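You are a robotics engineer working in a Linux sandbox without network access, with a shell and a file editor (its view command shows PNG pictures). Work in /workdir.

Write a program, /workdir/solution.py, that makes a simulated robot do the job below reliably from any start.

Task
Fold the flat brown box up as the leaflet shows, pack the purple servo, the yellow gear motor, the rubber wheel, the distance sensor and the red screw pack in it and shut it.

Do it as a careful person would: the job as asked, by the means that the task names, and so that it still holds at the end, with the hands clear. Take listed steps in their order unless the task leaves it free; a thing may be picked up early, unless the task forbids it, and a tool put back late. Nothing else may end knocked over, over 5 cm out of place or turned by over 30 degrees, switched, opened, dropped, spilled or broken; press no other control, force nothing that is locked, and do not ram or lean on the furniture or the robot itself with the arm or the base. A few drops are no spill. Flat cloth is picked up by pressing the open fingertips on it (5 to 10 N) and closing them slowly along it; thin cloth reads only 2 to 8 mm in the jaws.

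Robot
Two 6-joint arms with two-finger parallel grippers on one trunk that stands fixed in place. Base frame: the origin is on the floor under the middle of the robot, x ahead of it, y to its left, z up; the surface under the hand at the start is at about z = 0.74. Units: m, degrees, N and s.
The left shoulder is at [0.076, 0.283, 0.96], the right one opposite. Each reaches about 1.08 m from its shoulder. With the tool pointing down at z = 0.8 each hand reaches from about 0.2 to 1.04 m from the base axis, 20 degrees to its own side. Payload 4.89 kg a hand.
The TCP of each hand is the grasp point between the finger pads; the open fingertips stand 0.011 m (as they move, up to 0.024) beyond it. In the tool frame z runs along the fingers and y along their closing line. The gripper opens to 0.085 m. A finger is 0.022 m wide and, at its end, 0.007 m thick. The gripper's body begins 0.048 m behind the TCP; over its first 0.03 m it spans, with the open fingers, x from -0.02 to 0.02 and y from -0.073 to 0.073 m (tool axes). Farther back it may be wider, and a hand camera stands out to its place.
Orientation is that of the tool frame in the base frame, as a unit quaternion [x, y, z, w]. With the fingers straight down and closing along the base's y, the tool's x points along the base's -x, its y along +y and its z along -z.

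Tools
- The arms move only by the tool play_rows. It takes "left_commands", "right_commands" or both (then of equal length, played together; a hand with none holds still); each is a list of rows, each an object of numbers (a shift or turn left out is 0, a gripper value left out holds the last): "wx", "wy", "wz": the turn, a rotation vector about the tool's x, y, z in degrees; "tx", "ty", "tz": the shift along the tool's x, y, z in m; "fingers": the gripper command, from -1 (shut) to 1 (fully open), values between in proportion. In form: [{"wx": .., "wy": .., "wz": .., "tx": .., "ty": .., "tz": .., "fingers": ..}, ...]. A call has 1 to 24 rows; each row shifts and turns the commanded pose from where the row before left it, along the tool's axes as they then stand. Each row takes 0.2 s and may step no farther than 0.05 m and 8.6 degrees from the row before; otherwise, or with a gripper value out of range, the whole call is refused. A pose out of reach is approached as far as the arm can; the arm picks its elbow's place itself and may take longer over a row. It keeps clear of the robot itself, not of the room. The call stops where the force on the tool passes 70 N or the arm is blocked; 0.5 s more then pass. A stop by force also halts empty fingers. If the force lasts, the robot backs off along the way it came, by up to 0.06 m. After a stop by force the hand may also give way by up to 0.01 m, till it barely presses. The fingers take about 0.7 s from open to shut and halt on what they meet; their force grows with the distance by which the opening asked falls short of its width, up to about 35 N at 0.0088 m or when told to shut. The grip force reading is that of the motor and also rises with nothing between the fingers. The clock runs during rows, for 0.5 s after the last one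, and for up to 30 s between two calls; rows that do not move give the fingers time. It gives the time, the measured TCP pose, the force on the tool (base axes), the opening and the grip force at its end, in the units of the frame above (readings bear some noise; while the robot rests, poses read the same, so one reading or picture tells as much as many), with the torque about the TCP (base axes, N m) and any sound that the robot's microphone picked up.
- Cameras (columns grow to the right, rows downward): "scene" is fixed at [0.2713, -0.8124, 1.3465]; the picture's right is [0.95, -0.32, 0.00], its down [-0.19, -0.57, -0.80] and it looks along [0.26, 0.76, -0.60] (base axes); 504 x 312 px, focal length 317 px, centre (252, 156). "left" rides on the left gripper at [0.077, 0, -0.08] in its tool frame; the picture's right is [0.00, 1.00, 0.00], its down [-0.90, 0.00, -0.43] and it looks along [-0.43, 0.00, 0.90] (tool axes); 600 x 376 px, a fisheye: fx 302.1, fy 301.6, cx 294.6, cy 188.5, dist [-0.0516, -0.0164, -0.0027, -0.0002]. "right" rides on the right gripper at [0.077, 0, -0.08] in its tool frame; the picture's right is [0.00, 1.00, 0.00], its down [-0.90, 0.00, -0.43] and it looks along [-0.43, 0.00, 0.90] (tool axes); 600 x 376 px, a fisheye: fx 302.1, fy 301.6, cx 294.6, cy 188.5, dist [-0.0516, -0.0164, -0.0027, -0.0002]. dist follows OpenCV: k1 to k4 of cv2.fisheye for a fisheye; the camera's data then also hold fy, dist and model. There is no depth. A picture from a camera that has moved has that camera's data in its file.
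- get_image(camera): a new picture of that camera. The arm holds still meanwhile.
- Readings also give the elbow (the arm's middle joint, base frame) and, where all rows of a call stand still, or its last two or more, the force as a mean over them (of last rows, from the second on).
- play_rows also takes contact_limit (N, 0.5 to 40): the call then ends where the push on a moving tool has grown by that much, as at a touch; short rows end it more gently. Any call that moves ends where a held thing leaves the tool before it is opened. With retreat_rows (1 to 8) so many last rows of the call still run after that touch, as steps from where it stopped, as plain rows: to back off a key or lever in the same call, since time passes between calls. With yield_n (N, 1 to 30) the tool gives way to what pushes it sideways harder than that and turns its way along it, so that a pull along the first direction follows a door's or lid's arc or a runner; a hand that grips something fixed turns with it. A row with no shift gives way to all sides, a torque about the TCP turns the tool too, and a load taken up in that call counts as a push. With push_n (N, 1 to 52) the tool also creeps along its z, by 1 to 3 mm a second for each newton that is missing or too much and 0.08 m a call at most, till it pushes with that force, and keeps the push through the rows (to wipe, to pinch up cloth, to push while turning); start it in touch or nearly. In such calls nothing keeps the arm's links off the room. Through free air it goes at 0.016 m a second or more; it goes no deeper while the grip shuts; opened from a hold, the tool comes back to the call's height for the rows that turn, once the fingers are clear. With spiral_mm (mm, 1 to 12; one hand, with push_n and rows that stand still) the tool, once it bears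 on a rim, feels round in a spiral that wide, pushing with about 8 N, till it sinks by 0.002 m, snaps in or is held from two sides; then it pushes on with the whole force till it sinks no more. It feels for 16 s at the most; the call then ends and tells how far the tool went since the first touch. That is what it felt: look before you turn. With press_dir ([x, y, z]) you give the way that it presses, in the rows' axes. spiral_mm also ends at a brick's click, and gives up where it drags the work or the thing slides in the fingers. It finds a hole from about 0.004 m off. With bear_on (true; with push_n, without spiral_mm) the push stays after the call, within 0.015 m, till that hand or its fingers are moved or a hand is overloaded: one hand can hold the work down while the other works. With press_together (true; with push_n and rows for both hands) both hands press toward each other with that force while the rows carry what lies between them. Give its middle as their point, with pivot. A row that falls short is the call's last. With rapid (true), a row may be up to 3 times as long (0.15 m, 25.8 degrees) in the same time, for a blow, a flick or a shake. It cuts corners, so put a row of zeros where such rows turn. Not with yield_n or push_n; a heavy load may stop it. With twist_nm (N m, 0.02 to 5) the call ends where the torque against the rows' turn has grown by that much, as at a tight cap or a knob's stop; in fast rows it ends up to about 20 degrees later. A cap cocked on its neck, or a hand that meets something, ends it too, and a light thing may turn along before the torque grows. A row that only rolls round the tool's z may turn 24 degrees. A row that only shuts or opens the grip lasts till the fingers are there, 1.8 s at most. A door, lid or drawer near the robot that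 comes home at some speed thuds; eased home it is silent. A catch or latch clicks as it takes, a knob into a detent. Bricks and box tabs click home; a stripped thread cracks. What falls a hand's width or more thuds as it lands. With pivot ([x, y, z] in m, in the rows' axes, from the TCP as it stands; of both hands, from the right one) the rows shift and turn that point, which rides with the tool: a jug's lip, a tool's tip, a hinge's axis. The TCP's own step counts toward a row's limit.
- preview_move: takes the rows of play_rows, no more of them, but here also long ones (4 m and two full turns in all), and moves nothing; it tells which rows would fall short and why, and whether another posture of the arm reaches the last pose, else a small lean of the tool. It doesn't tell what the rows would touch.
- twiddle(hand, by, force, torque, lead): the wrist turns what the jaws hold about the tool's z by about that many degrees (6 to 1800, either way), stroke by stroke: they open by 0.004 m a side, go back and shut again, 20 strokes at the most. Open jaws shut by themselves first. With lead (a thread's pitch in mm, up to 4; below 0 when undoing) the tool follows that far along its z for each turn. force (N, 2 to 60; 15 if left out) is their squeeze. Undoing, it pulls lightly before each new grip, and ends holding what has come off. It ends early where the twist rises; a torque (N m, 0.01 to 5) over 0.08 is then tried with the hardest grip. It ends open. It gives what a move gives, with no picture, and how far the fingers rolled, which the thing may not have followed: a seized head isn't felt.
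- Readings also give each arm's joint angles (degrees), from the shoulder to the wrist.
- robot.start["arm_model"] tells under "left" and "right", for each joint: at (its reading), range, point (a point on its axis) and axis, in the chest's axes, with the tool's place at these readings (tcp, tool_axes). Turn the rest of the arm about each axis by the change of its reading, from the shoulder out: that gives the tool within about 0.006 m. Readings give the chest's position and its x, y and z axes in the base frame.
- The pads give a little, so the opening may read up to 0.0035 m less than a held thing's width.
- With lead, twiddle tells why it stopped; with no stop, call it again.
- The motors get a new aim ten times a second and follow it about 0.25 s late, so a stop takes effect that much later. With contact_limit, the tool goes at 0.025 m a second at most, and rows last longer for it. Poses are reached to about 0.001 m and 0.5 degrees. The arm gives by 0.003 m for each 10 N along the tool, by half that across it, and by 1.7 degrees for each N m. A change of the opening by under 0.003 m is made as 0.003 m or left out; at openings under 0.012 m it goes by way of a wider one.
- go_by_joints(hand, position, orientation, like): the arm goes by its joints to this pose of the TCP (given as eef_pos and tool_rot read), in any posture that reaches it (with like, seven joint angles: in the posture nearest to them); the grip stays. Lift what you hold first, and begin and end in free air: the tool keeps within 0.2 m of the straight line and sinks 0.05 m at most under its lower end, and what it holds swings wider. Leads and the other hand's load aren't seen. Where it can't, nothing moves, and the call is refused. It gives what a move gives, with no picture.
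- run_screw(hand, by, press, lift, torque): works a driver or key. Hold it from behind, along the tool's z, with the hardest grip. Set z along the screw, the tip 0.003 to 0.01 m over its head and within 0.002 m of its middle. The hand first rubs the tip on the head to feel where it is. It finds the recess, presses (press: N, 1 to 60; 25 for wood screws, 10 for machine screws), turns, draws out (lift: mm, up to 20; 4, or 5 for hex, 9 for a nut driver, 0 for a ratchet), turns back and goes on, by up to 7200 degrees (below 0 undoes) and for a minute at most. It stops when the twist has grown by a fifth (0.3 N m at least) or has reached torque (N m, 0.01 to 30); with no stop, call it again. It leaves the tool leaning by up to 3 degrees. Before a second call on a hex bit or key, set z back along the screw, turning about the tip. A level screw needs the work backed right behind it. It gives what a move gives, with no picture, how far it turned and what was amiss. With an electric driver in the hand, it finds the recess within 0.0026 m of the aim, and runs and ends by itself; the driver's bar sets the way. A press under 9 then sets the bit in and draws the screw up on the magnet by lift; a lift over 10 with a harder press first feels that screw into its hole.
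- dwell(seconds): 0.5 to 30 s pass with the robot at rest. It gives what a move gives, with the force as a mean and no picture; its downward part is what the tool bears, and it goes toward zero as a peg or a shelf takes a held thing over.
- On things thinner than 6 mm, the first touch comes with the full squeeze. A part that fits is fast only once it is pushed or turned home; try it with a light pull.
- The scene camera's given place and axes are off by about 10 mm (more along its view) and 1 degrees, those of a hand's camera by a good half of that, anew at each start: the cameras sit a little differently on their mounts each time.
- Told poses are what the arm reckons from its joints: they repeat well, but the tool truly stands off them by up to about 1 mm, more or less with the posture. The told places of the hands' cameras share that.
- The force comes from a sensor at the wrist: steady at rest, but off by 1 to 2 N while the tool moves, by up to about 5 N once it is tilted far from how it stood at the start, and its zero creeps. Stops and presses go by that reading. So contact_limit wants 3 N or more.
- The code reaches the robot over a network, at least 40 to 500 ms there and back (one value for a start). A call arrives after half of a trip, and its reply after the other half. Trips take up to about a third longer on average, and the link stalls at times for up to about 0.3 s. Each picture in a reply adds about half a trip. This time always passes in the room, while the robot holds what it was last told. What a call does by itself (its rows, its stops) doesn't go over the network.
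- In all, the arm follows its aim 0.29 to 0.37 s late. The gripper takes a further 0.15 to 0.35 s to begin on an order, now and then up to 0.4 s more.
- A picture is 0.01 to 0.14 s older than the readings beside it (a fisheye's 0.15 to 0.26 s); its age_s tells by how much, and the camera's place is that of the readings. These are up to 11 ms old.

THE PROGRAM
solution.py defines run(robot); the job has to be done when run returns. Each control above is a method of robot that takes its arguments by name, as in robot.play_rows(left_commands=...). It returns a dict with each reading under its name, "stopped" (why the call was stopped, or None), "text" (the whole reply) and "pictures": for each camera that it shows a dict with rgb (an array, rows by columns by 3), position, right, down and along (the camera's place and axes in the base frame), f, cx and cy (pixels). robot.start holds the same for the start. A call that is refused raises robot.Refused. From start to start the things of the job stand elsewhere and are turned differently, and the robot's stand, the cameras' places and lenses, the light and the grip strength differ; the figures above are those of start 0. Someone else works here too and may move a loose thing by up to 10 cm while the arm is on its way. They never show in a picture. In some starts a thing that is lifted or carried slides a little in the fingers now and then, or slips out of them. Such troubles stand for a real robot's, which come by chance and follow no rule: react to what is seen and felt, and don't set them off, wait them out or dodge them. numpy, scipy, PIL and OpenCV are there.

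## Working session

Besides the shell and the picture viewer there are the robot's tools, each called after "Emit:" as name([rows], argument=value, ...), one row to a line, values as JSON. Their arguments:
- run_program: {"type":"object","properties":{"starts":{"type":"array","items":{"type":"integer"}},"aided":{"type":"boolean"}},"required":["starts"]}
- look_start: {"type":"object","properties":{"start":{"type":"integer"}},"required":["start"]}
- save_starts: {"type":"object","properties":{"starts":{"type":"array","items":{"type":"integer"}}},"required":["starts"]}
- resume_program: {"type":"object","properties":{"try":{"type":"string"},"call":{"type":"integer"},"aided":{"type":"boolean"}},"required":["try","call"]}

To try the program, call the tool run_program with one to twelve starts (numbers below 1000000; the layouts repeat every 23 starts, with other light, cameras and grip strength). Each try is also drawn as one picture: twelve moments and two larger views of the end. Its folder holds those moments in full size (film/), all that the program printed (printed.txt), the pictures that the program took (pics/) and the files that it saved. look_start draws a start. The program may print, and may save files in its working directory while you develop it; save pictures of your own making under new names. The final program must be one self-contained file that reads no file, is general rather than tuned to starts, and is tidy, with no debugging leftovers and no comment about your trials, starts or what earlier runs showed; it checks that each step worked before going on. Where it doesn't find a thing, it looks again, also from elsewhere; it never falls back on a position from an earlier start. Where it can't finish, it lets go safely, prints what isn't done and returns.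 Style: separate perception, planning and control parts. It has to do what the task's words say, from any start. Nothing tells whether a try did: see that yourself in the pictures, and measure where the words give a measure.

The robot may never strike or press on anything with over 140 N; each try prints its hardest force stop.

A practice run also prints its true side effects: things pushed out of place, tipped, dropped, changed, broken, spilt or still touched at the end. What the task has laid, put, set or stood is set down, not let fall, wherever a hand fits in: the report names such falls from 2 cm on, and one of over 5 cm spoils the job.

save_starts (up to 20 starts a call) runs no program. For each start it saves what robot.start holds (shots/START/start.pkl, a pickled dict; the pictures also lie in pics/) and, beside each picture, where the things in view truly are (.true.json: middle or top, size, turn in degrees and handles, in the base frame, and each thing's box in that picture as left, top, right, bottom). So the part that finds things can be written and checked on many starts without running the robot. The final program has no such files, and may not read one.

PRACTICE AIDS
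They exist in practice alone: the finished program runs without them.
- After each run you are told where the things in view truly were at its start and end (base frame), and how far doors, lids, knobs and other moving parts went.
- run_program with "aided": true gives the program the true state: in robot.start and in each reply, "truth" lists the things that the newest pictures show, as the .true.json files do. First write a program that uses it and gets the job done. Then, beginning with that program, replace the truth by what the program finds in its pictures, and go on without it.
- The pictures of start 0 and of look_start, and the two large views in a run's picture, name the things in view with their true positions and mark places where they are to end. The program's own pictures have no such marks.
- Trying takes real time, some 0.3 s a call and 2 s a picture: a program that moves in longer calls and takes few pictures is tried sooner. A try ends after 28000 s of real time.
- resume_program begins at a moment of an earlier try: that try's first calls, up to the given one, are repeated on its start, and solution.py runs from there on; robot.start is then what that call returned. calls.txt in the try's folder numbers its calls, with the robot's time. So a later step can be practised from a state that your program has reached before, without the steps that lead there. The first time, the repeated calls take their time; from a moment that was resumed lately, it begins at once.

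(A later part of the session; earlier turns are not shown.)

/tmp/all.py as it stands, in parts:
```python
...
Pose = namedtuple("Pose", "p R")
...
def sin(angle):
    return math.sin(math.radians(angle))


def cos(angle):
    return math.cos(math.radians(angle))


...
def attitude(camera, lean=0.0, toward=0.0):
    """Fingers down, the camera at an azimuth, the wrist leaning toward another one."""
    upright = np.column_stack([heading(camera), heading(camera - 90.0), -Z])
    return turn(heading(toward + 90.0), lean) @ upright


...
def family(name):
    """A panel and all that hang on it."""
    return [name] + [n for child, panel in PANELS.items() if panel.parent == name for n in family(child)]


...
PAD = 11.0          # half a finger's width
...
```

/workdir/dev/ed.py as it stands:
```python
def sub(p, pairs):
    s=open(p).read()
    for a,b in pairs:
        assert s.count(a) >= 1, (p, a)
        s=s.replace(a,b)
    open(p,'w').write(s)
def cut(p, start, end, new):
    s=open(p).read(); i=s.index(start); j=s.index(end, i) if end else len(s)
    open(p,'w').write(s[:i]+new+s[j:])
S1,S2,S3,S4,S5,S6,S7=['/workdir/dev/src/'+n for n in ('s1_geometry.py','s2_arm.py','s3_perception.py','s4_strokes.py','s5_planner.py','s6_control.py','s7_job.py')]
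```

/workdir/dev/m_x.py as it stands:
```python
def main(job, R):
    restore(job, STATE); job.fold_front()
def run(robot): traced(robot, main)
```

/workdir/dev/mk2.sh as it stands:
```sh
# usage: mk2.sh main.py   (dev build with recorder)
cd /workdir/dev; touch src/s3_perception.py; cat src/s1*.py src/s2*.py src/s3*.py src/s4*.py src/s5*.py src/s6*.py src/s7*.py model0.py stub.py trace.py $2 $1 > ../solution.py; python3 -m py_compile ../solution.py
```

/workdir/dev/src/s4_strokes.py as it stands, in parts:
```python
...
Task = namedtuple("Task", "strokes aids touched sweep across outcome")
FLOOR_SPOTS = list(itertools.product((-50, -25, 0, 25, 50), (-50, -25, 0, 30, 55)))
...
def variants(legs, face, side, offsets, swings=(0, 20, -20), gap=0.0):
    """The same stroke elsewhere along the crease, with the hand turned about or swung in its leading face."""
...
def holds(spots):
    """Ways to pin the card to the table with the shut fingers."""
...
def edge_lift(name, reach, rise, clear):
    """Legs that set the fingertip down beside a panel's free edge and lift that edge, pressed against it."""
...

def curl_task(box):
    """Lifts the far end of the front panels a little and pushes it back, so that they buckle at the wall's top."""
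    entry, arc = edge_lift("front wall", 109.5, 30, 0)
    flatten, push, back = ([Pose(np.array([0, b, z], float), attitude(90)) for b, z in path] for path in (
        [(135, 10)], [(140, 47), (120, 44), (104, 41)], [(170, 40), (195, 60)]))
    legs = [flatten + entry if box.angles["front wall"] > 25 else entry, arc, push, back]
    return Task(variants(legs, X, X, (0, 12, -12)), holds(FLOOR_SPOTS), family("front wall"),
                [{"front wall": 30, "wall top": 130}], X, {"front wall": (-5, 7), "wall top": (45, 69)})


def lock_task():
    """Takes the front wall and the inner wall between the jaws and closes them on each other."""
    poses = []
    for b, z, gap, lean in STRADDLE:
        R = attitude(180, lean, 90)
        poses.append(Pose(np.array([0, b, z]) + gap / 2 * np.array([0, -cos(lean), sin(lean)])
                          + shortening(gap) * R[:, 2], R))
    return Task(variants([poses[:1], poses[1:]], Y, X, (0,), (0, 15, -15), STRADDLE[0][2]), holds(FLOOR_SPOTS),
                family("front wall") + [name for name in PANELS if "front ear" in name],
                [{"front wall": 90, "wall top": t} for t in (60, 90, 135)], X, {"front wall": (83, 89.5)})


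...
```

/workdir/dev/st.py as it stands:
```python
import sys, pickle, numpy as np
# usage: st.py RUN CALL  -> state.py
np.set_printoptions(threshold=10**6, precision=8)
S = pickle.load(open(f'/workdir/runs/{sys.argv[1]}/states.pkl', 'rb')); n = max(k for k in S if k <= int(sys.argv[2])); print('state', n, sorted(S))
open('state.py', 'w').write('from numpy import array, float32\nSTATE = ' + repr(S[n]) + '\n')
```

Emit:
resume_program(try="056_start156", call=162, aided=true)

```text
start 156: the program ran to its end; ended at 476 s after 81 calls; force stops 0; side effects: none; picture: runs/059_start156/film.png
truly, at the start (base frame, m): flat brown box middle [0.651, -0.154, 0.741], turned -103.0 degrees; purple servo middle [0.424, 0.001, 0.75], turned 129.0 degrees; flat brown box inside top [0.653, -0.155, 0.743], turned -103.0 degrees; yellow gear motor middle [0.506, 0.108, 0.749], turned -153.0 degrees; rubber wheel middle [0.387, -0.052, 0.749], turned -146.0 degrees; distance sensor middle [0.634, 0.138, 0.749], turned -124.0 degrees; red screw pack middle [0.571, 0.218, 0.749], turned 144.0 degrees; flat brown box right side middle [0.626, -0.265, 0.741], turned to -0.0 degrees (shut 90.0, open 0.0); flat brown box right front ear middle [0.516, -0.239, 0.741], turned to -0.0 degrees (shut 90.0, open 0.0); flat brown box front wall middle [0.541, -0.129, 0.741], turned to -0.0 degrees (shut 90.0, open 0.0); flat brown box wall top middle [0.512, -0.122, 0.741], turned to -0.0 degrees (shut 90.0, open 0.0); flat brown box inner wall middle [0.483, -0.115, 0.741], turned to -0.0 degrees (shut 90.0, open 0.0); flat brown box right back ear middle [0.735, -0.29, 0.741], turned to 0.0 degrees (shut 90.0, open 0.0); flat brown box back wall middle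 [0.762, -0.18, 0.741], turned to -0.0 degrees (shut 90.0, open 0.0); flat brown box left side middle [0.677, -0.044, 0.741], turned to -0.0 degrees (shut 90.0, open 0.0); flat brown box left front ear middle [0.568, -0.019, 0.741], turned to -0.0 degrees (shut 90.0, open 0.0)
truly, at the end (base frame, m): flat brown box middle [0.633, -0.151, 0.741], turned -103.0 degrees; purple servo middle [0.424, 0.001, 0.75], turned 129.0 degrees; flat brown box inside top [0.635, -0.151, 0.743], turned -103.0 degrees; yellow gear motor middle [0.506, 0.108, 0.749], turned -153.0 degrees; rubber wheel middle [0.387, -0.052, 0.749], turned -146.0 degrees; distance sensor middle [0.634, 0.138, 0.749], turned -124.0 degrees; red screw pack middle [0.571, 0.218, 0.749], turned 144.0 degrees; flat brown box wall top middle [0.552, -0.132, 0.795], turned to 81.4 degrees (shut 90.0, open 0.0); flat brown box inner wall middle [0.556, -0.133, 0.769], turned to 97.7 degrees (shut 90.0, open 0.0); flat brown box front wall middle [0.549, -0.131, 0.768], turned to 89.5 degrees (shut 90.0, open 0.0); flat brown box left front ear middle [0.565, -0.076, 0.768], turned to 89.6 degrees (shut 90.0, open 0.0); flat brown box right front ear middle [0.539, -0.188, 0.768], turned to 89.6 degrees (shut 90.0, open 0.0); flat brown box left back ear middle [0.746, -0.111, 0.768], turned to 54.0 degrees (shut 90.0, open 0.0); flat brown box right back ear middle [0.717, -0.234, 0.768], turned to 54.4 degrees (shut 90.0, open 0.0); flat brown box back wall middle [0.744, -0.176, 0.742], turned to 0.1 degrees (shut 90.0, open 0.0); flat brown box left side middle [0.653, -0.066, 0.768], turned to 89.1 degrees (shut 90.0, open 0.0)
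truly, parts that move: flat brown box right side turns from 90 (shut) to 0 (open) degrees: -0 at the start, -0 to 89.6 on the way, 89.6 at the end; flat brown box right front ear turns from 90 (shut) to 0 (open) degrees: -0 at the start, -0 to 103.4 on the way, 89.6 at the end; flat brown box front wall turns from 90 (shut) to 0 (open) degrees: -0 at the start, -0 to 90.4 on the way, 89.5 at the end; flat brown box wall top turns from 90 (shut) to 0 (open) degrees: -0 at the start, -0 to 128.2 on the way, 81.4 at the end; flat brown box inner wall turns from 90 (shut) to 0 (open) degrees: -0 at the start, -0 to 107.7 on the way, 97.7 at the end; flat brown box right back ear turns from 90 (shut) to 0 (open) degrees: 0 at the start, 0 to 54.5 on the way, 54.4 at the end; flat brown box back wall turns from 90 (shut) to 0 (open) degrees: -0 at the start, -0 to 0.5 on the way, 0.1 at the end; flat brown box left side turns from 90 (shut) to 0 (open) degrees: -0 at the start, -0 to 90 on the way, 89.1 at the end
#24 372s fw=0/0 wt=70/66 e0.5,0.3,0.1
#48 417s fw=46/47 e0.8,0.1,-0.1
  67 l 4r -0.1,67.7,39.9 F 0,1,2 g46.0 stopped in row 2 (lef stopped in row 2 (left hand): the held thing left the tool; the comman
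  70 l 4r 0.6,75.0,11.3 F 2,-1,0 g26.4 stopped in row 4 (lef stopped in row 4 (left hand): the held thing left the tool; the comman
#81 475s fw=90/90 e0.1,0.2,-0.2
calls 81 sim 475s real 157s cpu 5s
```

```bash
cd /workdir/dev && ./lg 059 13 18; ./lg 059 60 76 100; python3 st.py 056_start156 193; sh mk2.sh m_x.py state.py
```

```text
  13 l 2r 0.2,214.4,2.4 F 0,0,0 g0.0 
  14 l 9r -0.0,214.5,-0.1 F 2,1,4 g0.0 
  15 l 8r -0.1,208.5,0.1 F 1,21,9 g0.0 
  16 l 7r -0.4,193.2,49.1 F 1,8,3 g0.0 
  17 l 11r 0.1,105.9,40.8 F 1,3,1 g0.0 
  18 l 12r -0.2,195.1,60.1 F 1,0,0 g0.0 
  60 l 3r 0.3,115.4,63.5 F -2,3,1 g85.2 
  61 l 6r 0.4,89.7,57.7 F -2,4,0 g85.2 
  62 l 5r 0.4,69.8,65.5 F -2,6,1 g85.2 
  63 l 4r -0.1,54.4,67.9 F -2,8,1 g85.2 
  64 l 4r -0.0,66.3,59.6 F -3,5,2 g58.8 
  65 l 4r 0.8,64.7,54.1 F -2,4,2 g54.0 
  66 l 4r 0.0,65.5,49.3 F -0,2,4 g49.6 
  67 l 4r -0.1,67.7,39.9 F 0,1,2 g46.0 stopped in row 2 (left hand): the held thing left the tool; t
  68 l 4r -0.1,65.8,30.1 F -1,1,5 g46.0 
  69 l 5r 0.3,65.7,9.7 F -0,-2,1 g46.4 
  70 l 4r 0.6,75.0,11.3 F 2,-1,0 g26.4 stopped in row 4 (left hand): the held thing left the tool; t
  71 l 4r 0.5,76.3,11.3 F 1,-15,0 g24.0 
  72 l 1r 0.5,76.6,11.4 F 1,-14,0 g23.6 
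  73 l 7r 0.5,86.0,13.3 F -0,-22,1 g9.2 
  74 l 5r 0.3,85.6,13.1 F 5,10,8 g9.2 
  75 l 1r 0.4,85.6,13.3 F -0,0,0 g30.4 heard: click, click
  76 l 6r -0.5,82.4,130.1 F 0,1,0 g30.4 
state 193 [36, 61, 85, 104, 123, 142, 162, 193, 213, 234, 256]
```

Emit:
resume_program(try="056_start156", call=193, aided=true)

```text
start 156: the program ran to its end; ended at 603 s after 102 calls; force stops 0; side effects: none; picture: runs/060_start156/film.png
truly, at the start (base frame, m): flat brown box middle [0.651, -0.154, 0.741], turned -103.0 degrees; purple servo middle [0.424, 0.001, 0.75], turned 129.0 degrees; flat brown box inside top [0.653, -0.155, 0.743], turned -103.0 degrees; yellow gear motor middle [0.506, 0.108, 0.749], turned -153.0 degrees; rubber wheel middle [0.387, -0.052, 0.749], turned -146.0 degrees; distance sensor middle [0.634, 0.138, 0.749], turned -124.0 degrees; red screw pack middle [0.571, 0.218, 0.749], turned 144.0 degrees; flat brown box right side middle [0.626, -0.265, 0.741], turned to -0.0 degrees (shut 90.0, open 0.0); flat brown box right front ear middle [0.516, -0.239, 0.741], turned to -0.0 degrees (shut 90.0, open 0.0); flat brown box front wall middle [0.541, -0.129, 0.741], turned to -0.0 degrees (shut 90.0, open 0.0); flat brown box wall top middle [0.512, -0.122, 0.741], turned to -0.0 degrees (shut 90.0, open 0.0); flat brown box inner wall middle [0.483, -0.115, 0.741], turned to -0.0 degrees (shut 90.0, open 0.0); flat brown box right back ear middle [0.735, -0.29, 0.741], turned to 0.0 degrees (shut 90.0, open 0.0); flat brown box back wall middle [0.762, -0.18, 0.741], turned to -0.0 degrees (shut 90.0, open 0.0); flat brown box left side middle [0.677, -0.044, 0.741], turned to -0.0 degrees (shut 90.0, open 0.0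); flat brown box left front ear middle [0.568, -0.019, 0.741], turned to -0.0 degrees (shut 90.0, open 0.0)
truly, at the end (base frame, m): flat brown box middle [0.629, -0.151, 0.741], turned -103.0 degrees; purple servo middle [0.424, 0.001, 0.75], turned 129.0 degrees; flat brown box inside top [0.631, -0.151, 0.743], turned -103.0 degrees; yellow gear motor middle [0.506, 0.108, 0.749], turned -153.0 degrees; rubber wheel middle [0.387, -0.052, 0.749], turned -146.0 degrees; distance sensor middle [0.634, 0.138, 0.749], turned -124.0 degrees; red screw pack middle [0.571, 0.218, 0.749], turned 144.0 degrees; flat brown box inner wall middle [0.489, -0.118, 0.803], turned to 2.2 degrees (shut 90.0, open 0.0); flat brown box wall top middle [0.502, -0.121, 0.777], turned to 22.3 degrees (shut 90.0, open 0.0); flat brown box right back ear middle [0.71, -0.244, 0.774], turned to 54.2 degrees (shut 90.0, open 0.0); flat brown box left back ear middle [0.743, -0.102, 0.774], turned to 53.9 degrees (shut 90.0, open 0.0); flat brown box front wall middle [0.524, -0.126, 0.758], turned to 37.6 degrees (shut 90.0, open 0.0); flat brown box back wall middle [0.739, -0.176, 0.742], turned to 0.0 degrees (shut 90.0, open 0.0); flat brown box right side middle [0.607, -0.243, 0.767], turned to 71.6 degrees (shut 90.0, open 0.0); flat brown box left side middle [0.651, -0.058, 0.767], turned to 70.5 degrees (shut 90.0, open 0.0); flat brown box left front ear middle [0.556, -0.063, 0.776], turned to 73.9 degrees (shut 90.0, open 0.0)
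truly, parts that move: flat brown box right side turns from 90 (shut) to 0 (open) degrees: -0 at the start, -0 to 82.2 on the way, 71.6 at the end; flat brown box right front ear turns from 90 (shut) to 0 (open) degrees: -0 at the start, -0 to 87.6 on the way, 73.7 at the end; flat brown box front wall turns from 90 (shut) to 0 (open) degrees: -0 at the start, -0 to 84.6 on the way, 37.6 at the end; flat brown box wall top turns from 90 (shut) to 0 (open) degrees: -0 at the start, -0 to 22.5 on the way, 22.3 at the end; flat brown box inner wall turns from 90 (shut) to 0 (open) degrees: -0 at the start, -1.4 to 12.4 on the way, 2.2 at the end; flat brown box right back ear turns from 90 (shut) to 0 (open) degrees: 0 at the start, 0 to 54.5 on the way, 54.2 at the end; flat brown box back wall turns from 90 (shut) to 0 (open) degrees: -0 at the start, -0 to 0.4 on the way, 0 at the end; flat brown box left side turns from 90 (shut) to 0 (open) degrees: -0 at the start, -0 to 80 on the way, 70.5 at the end
#24 433s BAD fw=36/38 wt=26/21 e0.6,-0.5,0.0
#47 478s BAD fw=37/38 wt=25/22 e0.4,-0.2,0.2
#72 534s BAD fw=38/39 wt=24/22 e0.5,-0.0,0.3
#89 slip
#102 602s BAD fw=36/38 wt=27/22 e0.0,-0.8,0.3
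#102 TROUBLE it did not hold
Traceback (most recent call last):
  File "solution.py", line 1804, in traced
    try: main(job, R)
         ~~~~^^^^^^^^
  File "solution.py", line 1981, in main
    restore(job, STATE); job.fold_front()
                         ~~~~~~~~~~~~~~^^
  File "solution.py", line 1587, in fold_front
    self.fold(lambda _: curl_task(self.scene.box), self.crease)
    ~~~~~~~~~^^^^^^^^^^^^^^^^^^^^^^^^^^^^^^^^^^^^^^^^^^^^^^^^^^
  File "solution.py", line 1535, in fold
    self.persist(step)
    ~~~~~~~~~~~~^^^^^^
  File "solution.py", line 1441, in persist
    raise Trouble(reason)
<run_path>.Trouble: it did not hold

calls 102 sim 602s real 205s cpu 8s
```

```bash
cd /workdir/dev
python3 - <<'EOF'
from ed import *
cut(S4,'def curl_task','def lock_task','''def curl_task(lean):
    """Lifts the far end of the front panels a little and pushes it back, so that they buckle at the wall's top.

    A finger that leans over the edge does so even where the wall has risen already.
    """
    entry, arc = edge_lift("front wall", 109.5, 30, 0)
    R = attitude(90, lean, 270)
    push, back = ([Pose(np.array([0, b + PAD * cos(lean), z + PAD * sin(lean)]), R) for b, z in path]
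                  for path in ([(178, 48), (129, 47), (109, 44), (93, 41)], [(159, 40), (184, 60)]))
    return Task(variants([entry, arc, push, back], X, X, (0, 12, -12)), holds(FLOOR_SPOTS), family("front wall"),
                [{"front wall": 30, "wall top": 130}], X, {"front wall": (-5, 7), "wall top": (45, 69)})


''')
sub(S7,[('lambda _: curl_task(self.scene.box)','lambda _: curl_task(25 if self.scene.box.angles["front wall"] > 20 else 0)')])
EOF
sh mk2.sh m_x.py state.py
```

```text
(no output)
```

Emit:
resume_program(try="056_start156", call=193, aided=true)

```text
start 156: the program ran to its end; ended at 543 s after 83 calls; force stops 0; side effects: none; picture: runs/061_start156/film.png
truly, at the start (base frame, m): flat brown box middle [0.651, -0.154, 0.741], turned -103.0 degrees; purple servo middle [0.424, 0.001, 0.75], turned 129.0 degrees; flat brown box inside top [0.653, -0.155, 0.743], turned -103.0 degrees; yellow gear motor middle [0.506, 0.108, 0.749], turned -153.0 degrees; rubber wheel middle [0.387, -0.052, 0.749], turned -146.0 degrees; distance sensor middle [0.634, 0.138, 0.749], turned -124.0 degrees; red screw pack middle [0.571, 0.218, 0.749], turned 144.0 degrees; flat brown box right side middle [0.626, -0.265, 0.741], turned to -0.0 degrees (shut 90.0, open 0.0); flat brown box right front ear middle [0.516, -0.239, 0.741], turned to -0.0 degrees (shut 90.0, open 0.0); flat brown box front wall middle [0.541, -0.129, 0.741], turned to -0.0 degrees (shut 90.0, open 0.0); flat brown box wall top middle [0.512, -0.122, 0.741], turned to -0.0 degrees (shut 90.0, open 0.0); flat brown box inner wall middle [0.483, -0.115, 0.741], turned to -0.0 degrees (shut 90.0, open 0.0); flat brown box right back ear middle [0.735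, -0.29, 0.741], turned to 0.0 degrees (shut 90.0, open 0.0); flat brown box back wall middle [0.762, -0.18, 0.741], turned to -0.0 degrees (shut 90.0, open 0.0); flat brown box left side middle [0.677, -0.044, 0.741], turned to -0.0 degrees (shut 90.0, open 0.0); flat brown box left front ear middle [0.568, -0.019, 0.741], turned to -0.0 degrees (shut 90.0, open 0.0)
truly, at the end (base frame, m): flat brown box middle [0.632, -0.151, 0.741], turned -104.0 degrees; purple servo middle [0.424, 0.001, 0.75], turned 129.0 degrees; flat brown box inside top [0.633, -0.151, 0.743], turned -104.0 degrees; yellow gear motor middle [0.506, 0.108, 0.749], turned -153.0 degrees; rubber wheel middle [0.387, -0.052, 0.749], turned -146.0 degrees; distance sensor middle [0.634, 0.138, 0.749], turned -124.0 degrees; red screw pack middle [0.571, 0.218, 0.749], turned 144.0 degrees; flat brown box wall top middle [0.55, -0.131, 0.795], turned to 78.8 degrees (shut 90.0, open 0.0); flat brown box inner wall middle [0.554, -0.132, 0.77], turned to 100.3 degrees (shut 90.0, open 0.0); flat brown box front wall middle [0.547, -0.13, 0.768], turned to 89.6 degrees (shut 90.0, open 0.0); flat brown box right front ear middle [0.537, -0.187, 0.769], turned to 89.6 degrees (shut 90.0, open 0.0); flat brown box left front ear middle [0.564, -0.075, 0.769], turned to 89.6 degrees (shut 90.0, open 0.0); flat brown box left back ear middle [0.744, -0.113, 0.769], turned to 53.9 degrees (shut 90.0, open 0.0); flat brown box right back ear middle [0.714, -0.236, 0.769], turned to 54.3 degrees (shut 90.0, open 0.0); flat brown box back wall middle [0.742, -0.178, 0.742], turned to 0.1 degrees (shut 90.0, open 0.0); flat brown box left side middle [0.652, -0.066, 0.768], turned to 88.6 degrees (shut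 90.0, open 0.0)
truly, parts that move: flat brown box right side turns from 90 (shut) to 0 (open) degrees: -0 at the start, -0 to 88.6 on the way, 88.6 at the end; flat brown box right front ear turns from 90 (shut) to 0 (open) degrees: -0 at the start, -0 to 116.6 on the way, 89.6 at the end; flat brown box front wall turns from 90 (shut) to 0 (open) degrees: -0 at the start, -0 to 90.4 on the way, 89.6 at the end; flat brown box wall top turns from 90 (shut) to 0 (open) degrees: -0 at the start, -0 to 107.9 on the way, 78.8 at the end; flat brown box inner wall turns from 90 (shut) to 0 (open) degrees: -0 at the start, -1.7 to 109.7 on the way, 100.3 at the end; flat brown box right back ear turns from 90 (shut) to 0 (open) degrees: 0 at the start, 0 to 54.5 on the way, 54.3 at the end; flat brown box back wall turns from 90 (shut) to 0 (open) degrees: -0 at the start, -0 to 0.6 on the way, 0.1 at the end; flat brown box left side turns from 90 (shut) to 0 (open) degrees: -0 at the start, -0 to 91.9 on the way, 88.6 at the end
#23 430s fw=32/33 wt=59/56 e0.7,0.2,0.4
#38 slip
#51 485s fw=45/47 e0.5,-0.3,-0.3
  74 l 4r 1.3,77.4,9.5 F 1,1,0 g25.6 stopped in row 4 (left  stopped in row 4 (left hand): the held thing left the tool; the comman
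  75 l 4r 0.3,81.1,11.1 F 0,-2,-1 g20.0 stopped in row 1 (le stopped in row 1 (left hand): the held thing left the tool; the comman
#83 542s fw=90/90 e0.0,0.3,-0.3
calls 83 sim 542s real 154s cpu 5s
```

```bash
cd /workdir/dev && wc -l src/*.py && cat src/s1_geometry.py src/s2_arm.py
```

```text
  264 src/s1_geometry.py
  115 src/s2_arm.py
  449 src/s3_perception.py
  212 src/s4_strokes.py
  183 src/s5_planner.py
  165 src/s6_control.py
  329 src/s7_job.py
 1717 total
"""Fold a flat mailer box, pack five parts into it and shut it, with two arms.

All lengths are millimetres, all angles degrees. The box frame has its origin in
the middle of the box's floor on the table: a runs across the box, b toward its
front wall, z up. A hand's pose is that of its closed fingertips.
"""
import functools
import itertools
import math
from collections import namedtuple

import cv2
import numpy as np
from scipy.linalg import block_diag
from scipy.ndimage import gaussian_filter1d
from scipy.optimize import least_squares
from scipy.spatial.transform import Rotation

# ------------------------------------------------------------------ geometry

X, Y, Z = np.eye(3)
TABLE = 740.0
HANDS = ("left", "right")
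Pose = namedtuple("Pose", "p R")
Block = namedtuple("Block", "centre R half")


class Trouble(Exception):
    """A step could not be done."""


def other(hand):
    return "right" if hand == "left" else "left"


def sin(angle):
    return math.sin(math.radians(angle))


def cos(angle):
    return math.cos(math.radians(angle))


def length(v):
    return np.linalg.norm(v, axis=-1)


def unit(v):
    return v / np.maximum(length(v), 1e-12)[..., None]


def wrap(angle):
    return (angle + 180.0) % 360.0 - 180.0


def turn(axis, angle):
    """The rotation about a unit axis, for one angle or an array of them."""
    x, y, z = axis
    cross, angle = np.array([[0, -z, y], [z, 0, -x], [-y, x, 0]]), np.radians(angle)[..., None, None]
    return np.eye(3) + np.sin(angle) * cross + (1 - np.cos(angle)) * (cross @ cross)


def heading(angle):
    return np.array([cos(angle), sin(angle), 0.0])


def azimuth(v):
    return math.degrees(math.atan2(v[1], v[0]))


def attitude(camera, lean=0.0, toward=0.0):
    """Fingers down, the camera at an azimuth, the wrist leaning toward another one."""
    upright = np.column_stack([heading(camera), heading(camera - 90.0), -Z])
    return turn(heading(toward + 90.0), lean) @ upright


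def raised(pose, height):
    """The pose moved straight up to a height, unless it is above that already."""
    return Pose(np.append(pose.p[:2], max(pose.p[2], height)), pose.R)


def distance_to(blocks, points):
    """How far each point is from the nearest block."""
    nearest = np.full(points.shape[:-1], 1e3)
    for block in blocks:
        outside = np.abs((points - block.centre) @ block.R) - block.half
        nearest = np.minimum(nearest, length(np.maximum(outside, 0)))
    return nearest


class Frame:
    """A level frame: a place on the table and a turn about the vertical."""

    def __init__(self, x, y, angle, height=0.0):
        self.origin = np.array([x, y, TABLE + height])
        self.angle = float(angle)
        self.R = turn(Z, angle)

    def point(self, local):
        return self.origin + np.asarray(local, float) @ self.R.T

    def local(self, point):
        return (point - self.origin) @ self.R

    def pose(self, local):
        return Pose(self.point(local.p), self.R @ local.R)

    def moved(self, a, b, angle, height=0.0):
        x, y, z = self.point((a, b, height))
        return Frame(x, y, self.angle + angle, z - TABLE)

    def apart(self, frame, radius):
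        """How far a point at this radius may lie from its twin in another frame."""
        return length(frame.origin - self.origin) + radius * abs(math.radians(wrap(frame.angle - self.angle)))


# ----------------------------------------------------- the box and the parts

CARD = 3.0
Panel = namedtuple("Panel", "parent hinge out outline")
Part = namedtuple("Part", "size grip width slot")


def die_cut():
    """The panels of the flat blank, each after the one that it hangs on."""
    def mirrored(half):
        return half + [(-a, b) for a, b in reversed(half)]

    panels = {
        "floor": Panel(None, (0, 0), 0, mirrored([(86.5, -86.5), (86.5, 86.5)])),
        "front wall": Panel("floor", (0, 86.5), 90, mirrored([(86.5, 86.5), (86.5, 140)])),
        "wall top": Panel("front wall", (0, 140), 90, mirrored([(83.7, 140), (83.7, 146.3)])),
        "inner wall": Panel("wall top", (0, 146.3), 90,
                            mirrored([(83.7, 146.3), (81, 197.8), (64.5, 197.8), (64, 200.7), (33, 200.7), (32, 197.8)])),
        "back wall": Panel("floor", (0, -86.5), 270, mirrored([(86.5, -86.5), (86.5, -139.7)])),
        "lid": Panel("back wall", (0, -139.7), 270, mirrored([(83.2, -139.7), (83.2, -304)])),
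        "flap": Panel("lid", (0, -302.7), 270, mirrored([(78, -302.7), (66, -348)])),
    }
    wing = [(82.5, -146.6), (96.6, -151.5), (110, -165), (120.3, -181.4), (127.4, -198), (127.4, -279.6), (82.5, -297)]
    ear = [(91, 83.3), (138, 83.3), (138, 122.5), (128, 143.3), (91, 143.3)]
    side = [(86.5, -83.3), (140, -83.3), (140, 83.3), (86.5, 83.3)]
    for name, s, out in (("far", 1, 0), ("near", -1, 180)):
        panels[name + " side"] = Panel("floor", (86.5 * s, 0), out, [(a * s, b) for a, b in side])
        panels[name + " wing"] = Panel("lid", (82.5 * s, -225), out, [(a * s, b) for a, b in wing])
        for end, e in (("front", 1), ("back", -1)):
            panels[f"{name} {end} ear"] = Panel(name + " side", (90 * s, 83.3 * e), 90 * e,
                                                [(a * s, b * e) for a, b in ear])
    return panels


PANELS = die_cut()

# Each part's size, where along it the jaws take it, how wide it is there, and its place in the box.
PARTS = {
    "purple servo": Part((54, 42, 20), -6, 36, (42, -40, 90)),
    "yellow gear motor": Part((65, 36, 19), -4, 22, (46, 32, 90)),
    "rubber wheel": Part((41, 41, 18), 0, 41, (-30, -36, 0)),
    "distance sensor": Part((46, 22, 18), 0, 20, (-3, 13, 90)),
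    "red screw pack": Part((52, 34, 18), 0, 34, (-46, 41, 0)),
}


def is_round(name):
    return PARTS[name].size[0] == PARTS[name].size[1]


def family(name):
    """A panel and all that hang on it."""
    return [name] + [n for child, panel in PANELS.items() if panel.parent == name for n in family(child)]


@functools.cache
def border(name):
    """Points along a panel's outline, in the middle of the card, and the outline's direction at each."""
    corners = np.insert(np.array(PANELS[name].outline, float), 2, CARD / 2, axis=1)
    return np.array([(a + (k + 0.5) / count * (b - a), unit(b - a)) for a, b in zip(corners, np.roll(corners, -1, axis=0))
                     for count in [math.ceil(length(b - a) / 9)] for k in range(count)])


def rim(name):
    return border(name)[:, 0]


def tangents(name):
    return border(name)[:, 1]


@functools.cache
def spots(name, spacing):
    """Points spread evenly over a panel."""
    polygon = np.float32(PANELS[name].outline)
    low, high = polygon.min(0), polygon.max(0)
    axes = [a + (np.arange(n) + 0.5) / n * (b - a) for a, b, n in zip(low, high, np.round((high - low) / spacing))]
    return np.array([(a, b, CARD / 2) for a, b in itertools.product(*axes)
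                     if cv2.pointPolygonTest(polygon, (a, b), False) > 0]).reshape(-1, 3)


class Box:
    """Where the box is and how far each of its creases is folded."""

    def __init__(self, frame, angles=None):
        self.frame = frame
        self.angles = angles or dict.fromkeys(PANELS, 0.0)

    def folded(self, angles):
        return Box(self.frame, {**self.angles, **angles})

    def placed(self):
        """For each panel, the motion that takes its points from the flat blank to the base frame."""
        poses = {None: Pose(self.frame.origin, self.frame.R)}
        for name, panel in PANELS.items():
            hinge, parent = np.array([*panel.hinge, CARD / 2]), poses[panel.parent]
            fold = turn(heading(panel.out - 90), self.angles[name])
            poses[name] = Pose(parent.p + parent.R @ hinge - parent.R @ fold @ hinge, parent.R @ fold)
        return poses

    def points(self, name, flat):
        """Where points of the flat blank are now; for arrays of angles, a set of points for each."""
        p, R = self.placed[name]
        return p[..., None, :] + np.asarray(flat, float) @ np.swapaxes(R, -1, -2)

    def hinge(self, name):
        """A point on a panel's crease, and the axis that it folds about."""
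        panel = PANELS[name]
        return self.points(name, [*panel.hinge, CARD / 2]), self.placed[name].R @ heading(panel.out - 90)

    def blocks(self, names=PANELS):
        """Those of the panels that stand up from the table."""
        blocks = []
        for name in names:
            if self.points(name, rim(name))[:, 2].max() > TABLE + 8:
                low, high = rim(name).min(0), rim(name).max(0)
                blocks.append(Block(self.points(name, (low + high) / 2)[0], self.placed[name].R,
                                    (high - low + CARD * Z) / 2))
        return blocks


class Scene:
    """What is known of the things on the table."""

    def __init__(self):
        self.box = None
        self.parts = {}
        self.table = None
        self.obstacles = []

    def mark_table(self):
        """The table reaches at least as far as the things that lie on it."""
        points = [point for name in PANELS for point in self.box.points(name, rim(name))]
        points += [block.centre for block in self.part_blocks() + self.obstacles]
        self.table = cv2.convexHull(np.float32([point[:2] for point in points]))

    def on_table(self, points):
        return all(cv2.pointPolygonTest(self.table, (x, y), False) >= 0 for x, y, _ in points)

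    def part_blocks(self, without=None):
        return [Block(frame.point(PARTS[name].size[2] / 2 * Z), frame.R, np.array(PARTS[name].size) / 2)
                for name, frame in self.parts.items() if name != without]

    def is_packed(self, name):
        return name in self.parts and np.abs(self.box.frame.local(self.parts[name].origin)[:2]).max() < 62


# ------------------------------------------------------------------ the arms

TIP = 24.0          # closed fingertips beyond the TCP
MAX_GAP = 85.0
PAD = 11.0          # half a finger's width
NAIL = 6.35         # a fingertip's thickness
KNUCKLE = 13.0      # a finger's thickness above its tip

# The robot's body as spheres. Links: how many, radius, and the room that the robot keeps round them.
LINK_SPHERES = {"base": (3, 60, 26), "shoulder": (3, 60, 26), "upper arm": (8, 50, 26), "elbow": (3, 55, 20),
                "forearm": (9, 38, 20), "wrist 1": (4, 40, 20), "wrist 2": (3, 40, 20), "wrist 3": (5, 40, 14)}
# Hand: tool x, tool y, height above the fingertips, radius, and its share in a jaw's travel.
HAND_SPHERES = np.array(
    [(0, 0, 103, 36, 0), (-33, 0, 130, 24, 0), (50, 0, 125, 18, 0), (80, 16, 120, 19, 0), (80, -16, 120, 19, 0)]
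    + [(0, s * y, height, radius, s * share) for s in (1, -1) for y, height, radius, share in
       ((45, 92, 20, 0.2), (28, 70, 19, 0.6), (13, 50, 14, 1), (1, 32, 12, 1), (1, 12, 12, 1))])
LINK_OF = np.array([name for name, (count, _, _) in LINK_SPHERES.items() for _ in range(count)]
                   + ["finger" if height < 60 else "hand" for height in HAND_SPHERES[:, 2]])
RADIUS = np.array([r for count, r, _ in LINK_SPHERES.values() for _ in range(count)] + list(HAND_SPHERES[:, 3]))
PADDED = RADIUS + [LINK_SPHERES[name][2] if name in LINK_SPHERES else 5 for name in LINK_OF]
FINGERS = LINK_OF == "finger"
OWN_PAIRS = np.nonzero(
    np.outer(np.isin(LINK_OF, ["base", "shoulder", "upper arm"]),
             np.isin(LINK_OF, ["wrist 1", "wrist 2", "wrist 3", "hand", "finger"]))
    | np.outer(LINK_OF == "forearm", LINK_OF == "hand"))


def shortening(gap):
    """How far the fingertips draw back as the jaws open."""
    return 57.0 - math.sqrt(57.0**2 - (gap / 2 - 5.5)**2)


def hand_body(p, R, gap):
    """The centres of the hand's spheres, for arrays of poses."""
    x, y, height, _, share = HAND_SPHERES.T
    local = np.column_stack([x, y + share * gap / 2, -height - np.abs(share) * shortening(gap)])
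    return p[..., None, :] + local @ np.swapaxes(R, -1, -2)


def room_between(first, second):
    """The clearance between each of the first and each of the second postures of the two arms."""
    a, b = (np.float32(centres.reshape(-1, 3) - TABLE * Z) for centres in (first, second))
    squared = np.sum(a * a, 1)[:, None] + np.sum(b * b, 1) - 2 * a @ b.T
    apart = np.sqrt(np.maximum(squared, 0)).reshape(len(first), len(PADDED), len(second), len(PADDED))
    return ((apart - np.float32(PADDED)).min(3) - PADDED[:, None]).min(1)


class Arm:
    """Kinematics of one arm in its elbow-up posture."""

    def __init__(self, model, chest, side):
        point = np.array(model["point"]) * 1000 + chest
        self.side = side
        self.base = point[0]
        self.upper = length(np.cross(point[3] - point[1], model["axis"][1]))
        self.fore = length(point[4] - point[3])
        self.offset = abs((point[5] - point[0]) @ np.array(model["axis"][1]))
        self.wrist = length(np.cross(point[6] - point[5], model["axis"][6]))
        self.tool = abs((point[5] - chest - np.array(model["tcp"]) * 1000) @ np.array(model["axis"][6])) + TIP
        self.range = np.delete(np.array(model["range"]), 2, axis=0)

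    def wrist_axes(self, p, along):
        """The wrist's centre, the shoulder's pan, the level axis of the arm's plane and the axis of wrist 2."""
        centre = p - self.tool * along
        d = centre - self.base
        radius = np.maximum(np.hypot(d[..., 0], d[..., 1]), self.offset + 1)
        pan = np.arctan2(d[..., 1], d[..., 0]) + self.side * np.arcsin(self.offset / radius)
        out = np.stack([np.cos(pan), np.sin(pan), 0 * pan], -1)
        return centre, pan, out, unit(np.cross(along, np.cross(Z, out)))

    def roll(self, p, R):
        w = self.wrist_axes(p, R[..., 2])[3]
        return self.side * np.arctan2(-np.sum(w * R[..., 1], -1), -np.sum(w * R[..., 0], -1))

    def body(self, p, R, gap):
        """For arrays of poses: the spheres' centres, and how far the arm is from its limits and from itself."""
        along = R[..., 2]
        centre, pan, out, w = self.wrist_axes(p, along)
        n = -self.side * np.cross(Z, out)
        knee = centre - self.wrist * w
        r, z = np.sum((knee - self.base) * out, -1), (knee - self.base)[..., 2]
        span = np.hypot(r, z)
        bend = np.arccos(np.clip((span**2 - self.upper**2 - self.fore**2) / (2 * self.upper * self.fore), -1, 1))
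        lift = np.arctan2(r, z) - np.arctan2(self.fore * np.sin(bend), self.upper + self.fore * np.cos(bend))
        pitch = lift + bend + np.pi / 2 - np.arctan2(np.sum(w * out, -1), w[..., 2])
        swing = np.arccos(np.clip(np.sum(along * n, -1), -1, 1))
        joints = np.degrees(np.stack([-self.side * pan, lift, bend, pitch, swing, self.roll(p, R)], -1))

        base = self.base + 0 * out
        upper = self.upper * (np.sin(lift)[..., None] * out + np.cos(lift)[..., None] * Z)
        elbow, end = base + upper + 7 * n, knee + (7 - self.offset) * n
        rods = [(base - 100 * Z, base + 20 * Z), (base + 38 * n, base + 158 * n),
                (base + 138 * n + 0.12 * upper, base + 138 * n + 0.9 * upper), (elbow + 20 * n, elbow + 140 * n),
                (elbow + 0.1 * (end - elbow), elbow + 0.92 * (end - elbow)), (end - 25 * n, end + 90 * n),
                (knee - 10 * w, knee + 70 * w), (centre - 20 * along, centre + 115 * along)]
        links = [np.linspace(a, b, count, axis=-2) for (a, b), (count, _, _) in zip(rods, LINK_SPHERES.values())]
        centres = np.concatenate(links + [hand_body(p, R, gap)], -2)

        i, j = OWN_PAIRS
        own = (length(centres[..., i, :] - centres[..., j, :]) - PADDED[i] - PADDED[j]).min(-1)
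        travel = np.minimum(joints - self.range[:, 0], self.range[:, 1] - joints).min(-1)
        return centres, np.minimum(np.minimum(own, 4 * (travel - 3)), self.upper + self.fore - span - 5)

    def between(self, start, end):
        """Poses on a straight line, with the last joint turning the way that its range allows."""
        first, last = (math.degrees(self.roll(*pose)) for pose in (start, end))
        count = math.ceil(max(2, abs(last - first) / 16, length(end.p - start.p) / 40))
        poses = []
        for s in np.linspace(0, 1, count + 1)[1:]:
            p, along = start.p + s * (end.p - start.p), unit(start.R[:, 2] + s * (end.R[:, 2] - start.R[:, 2]))
            x = turn(along, -self.side * (first + s * (last - first))) @ -self.wrist_axes(p, along)[3]
            poses.append(Pose(p, np.column_stack([x, np.cross(along, x), along])))
        return poses
```

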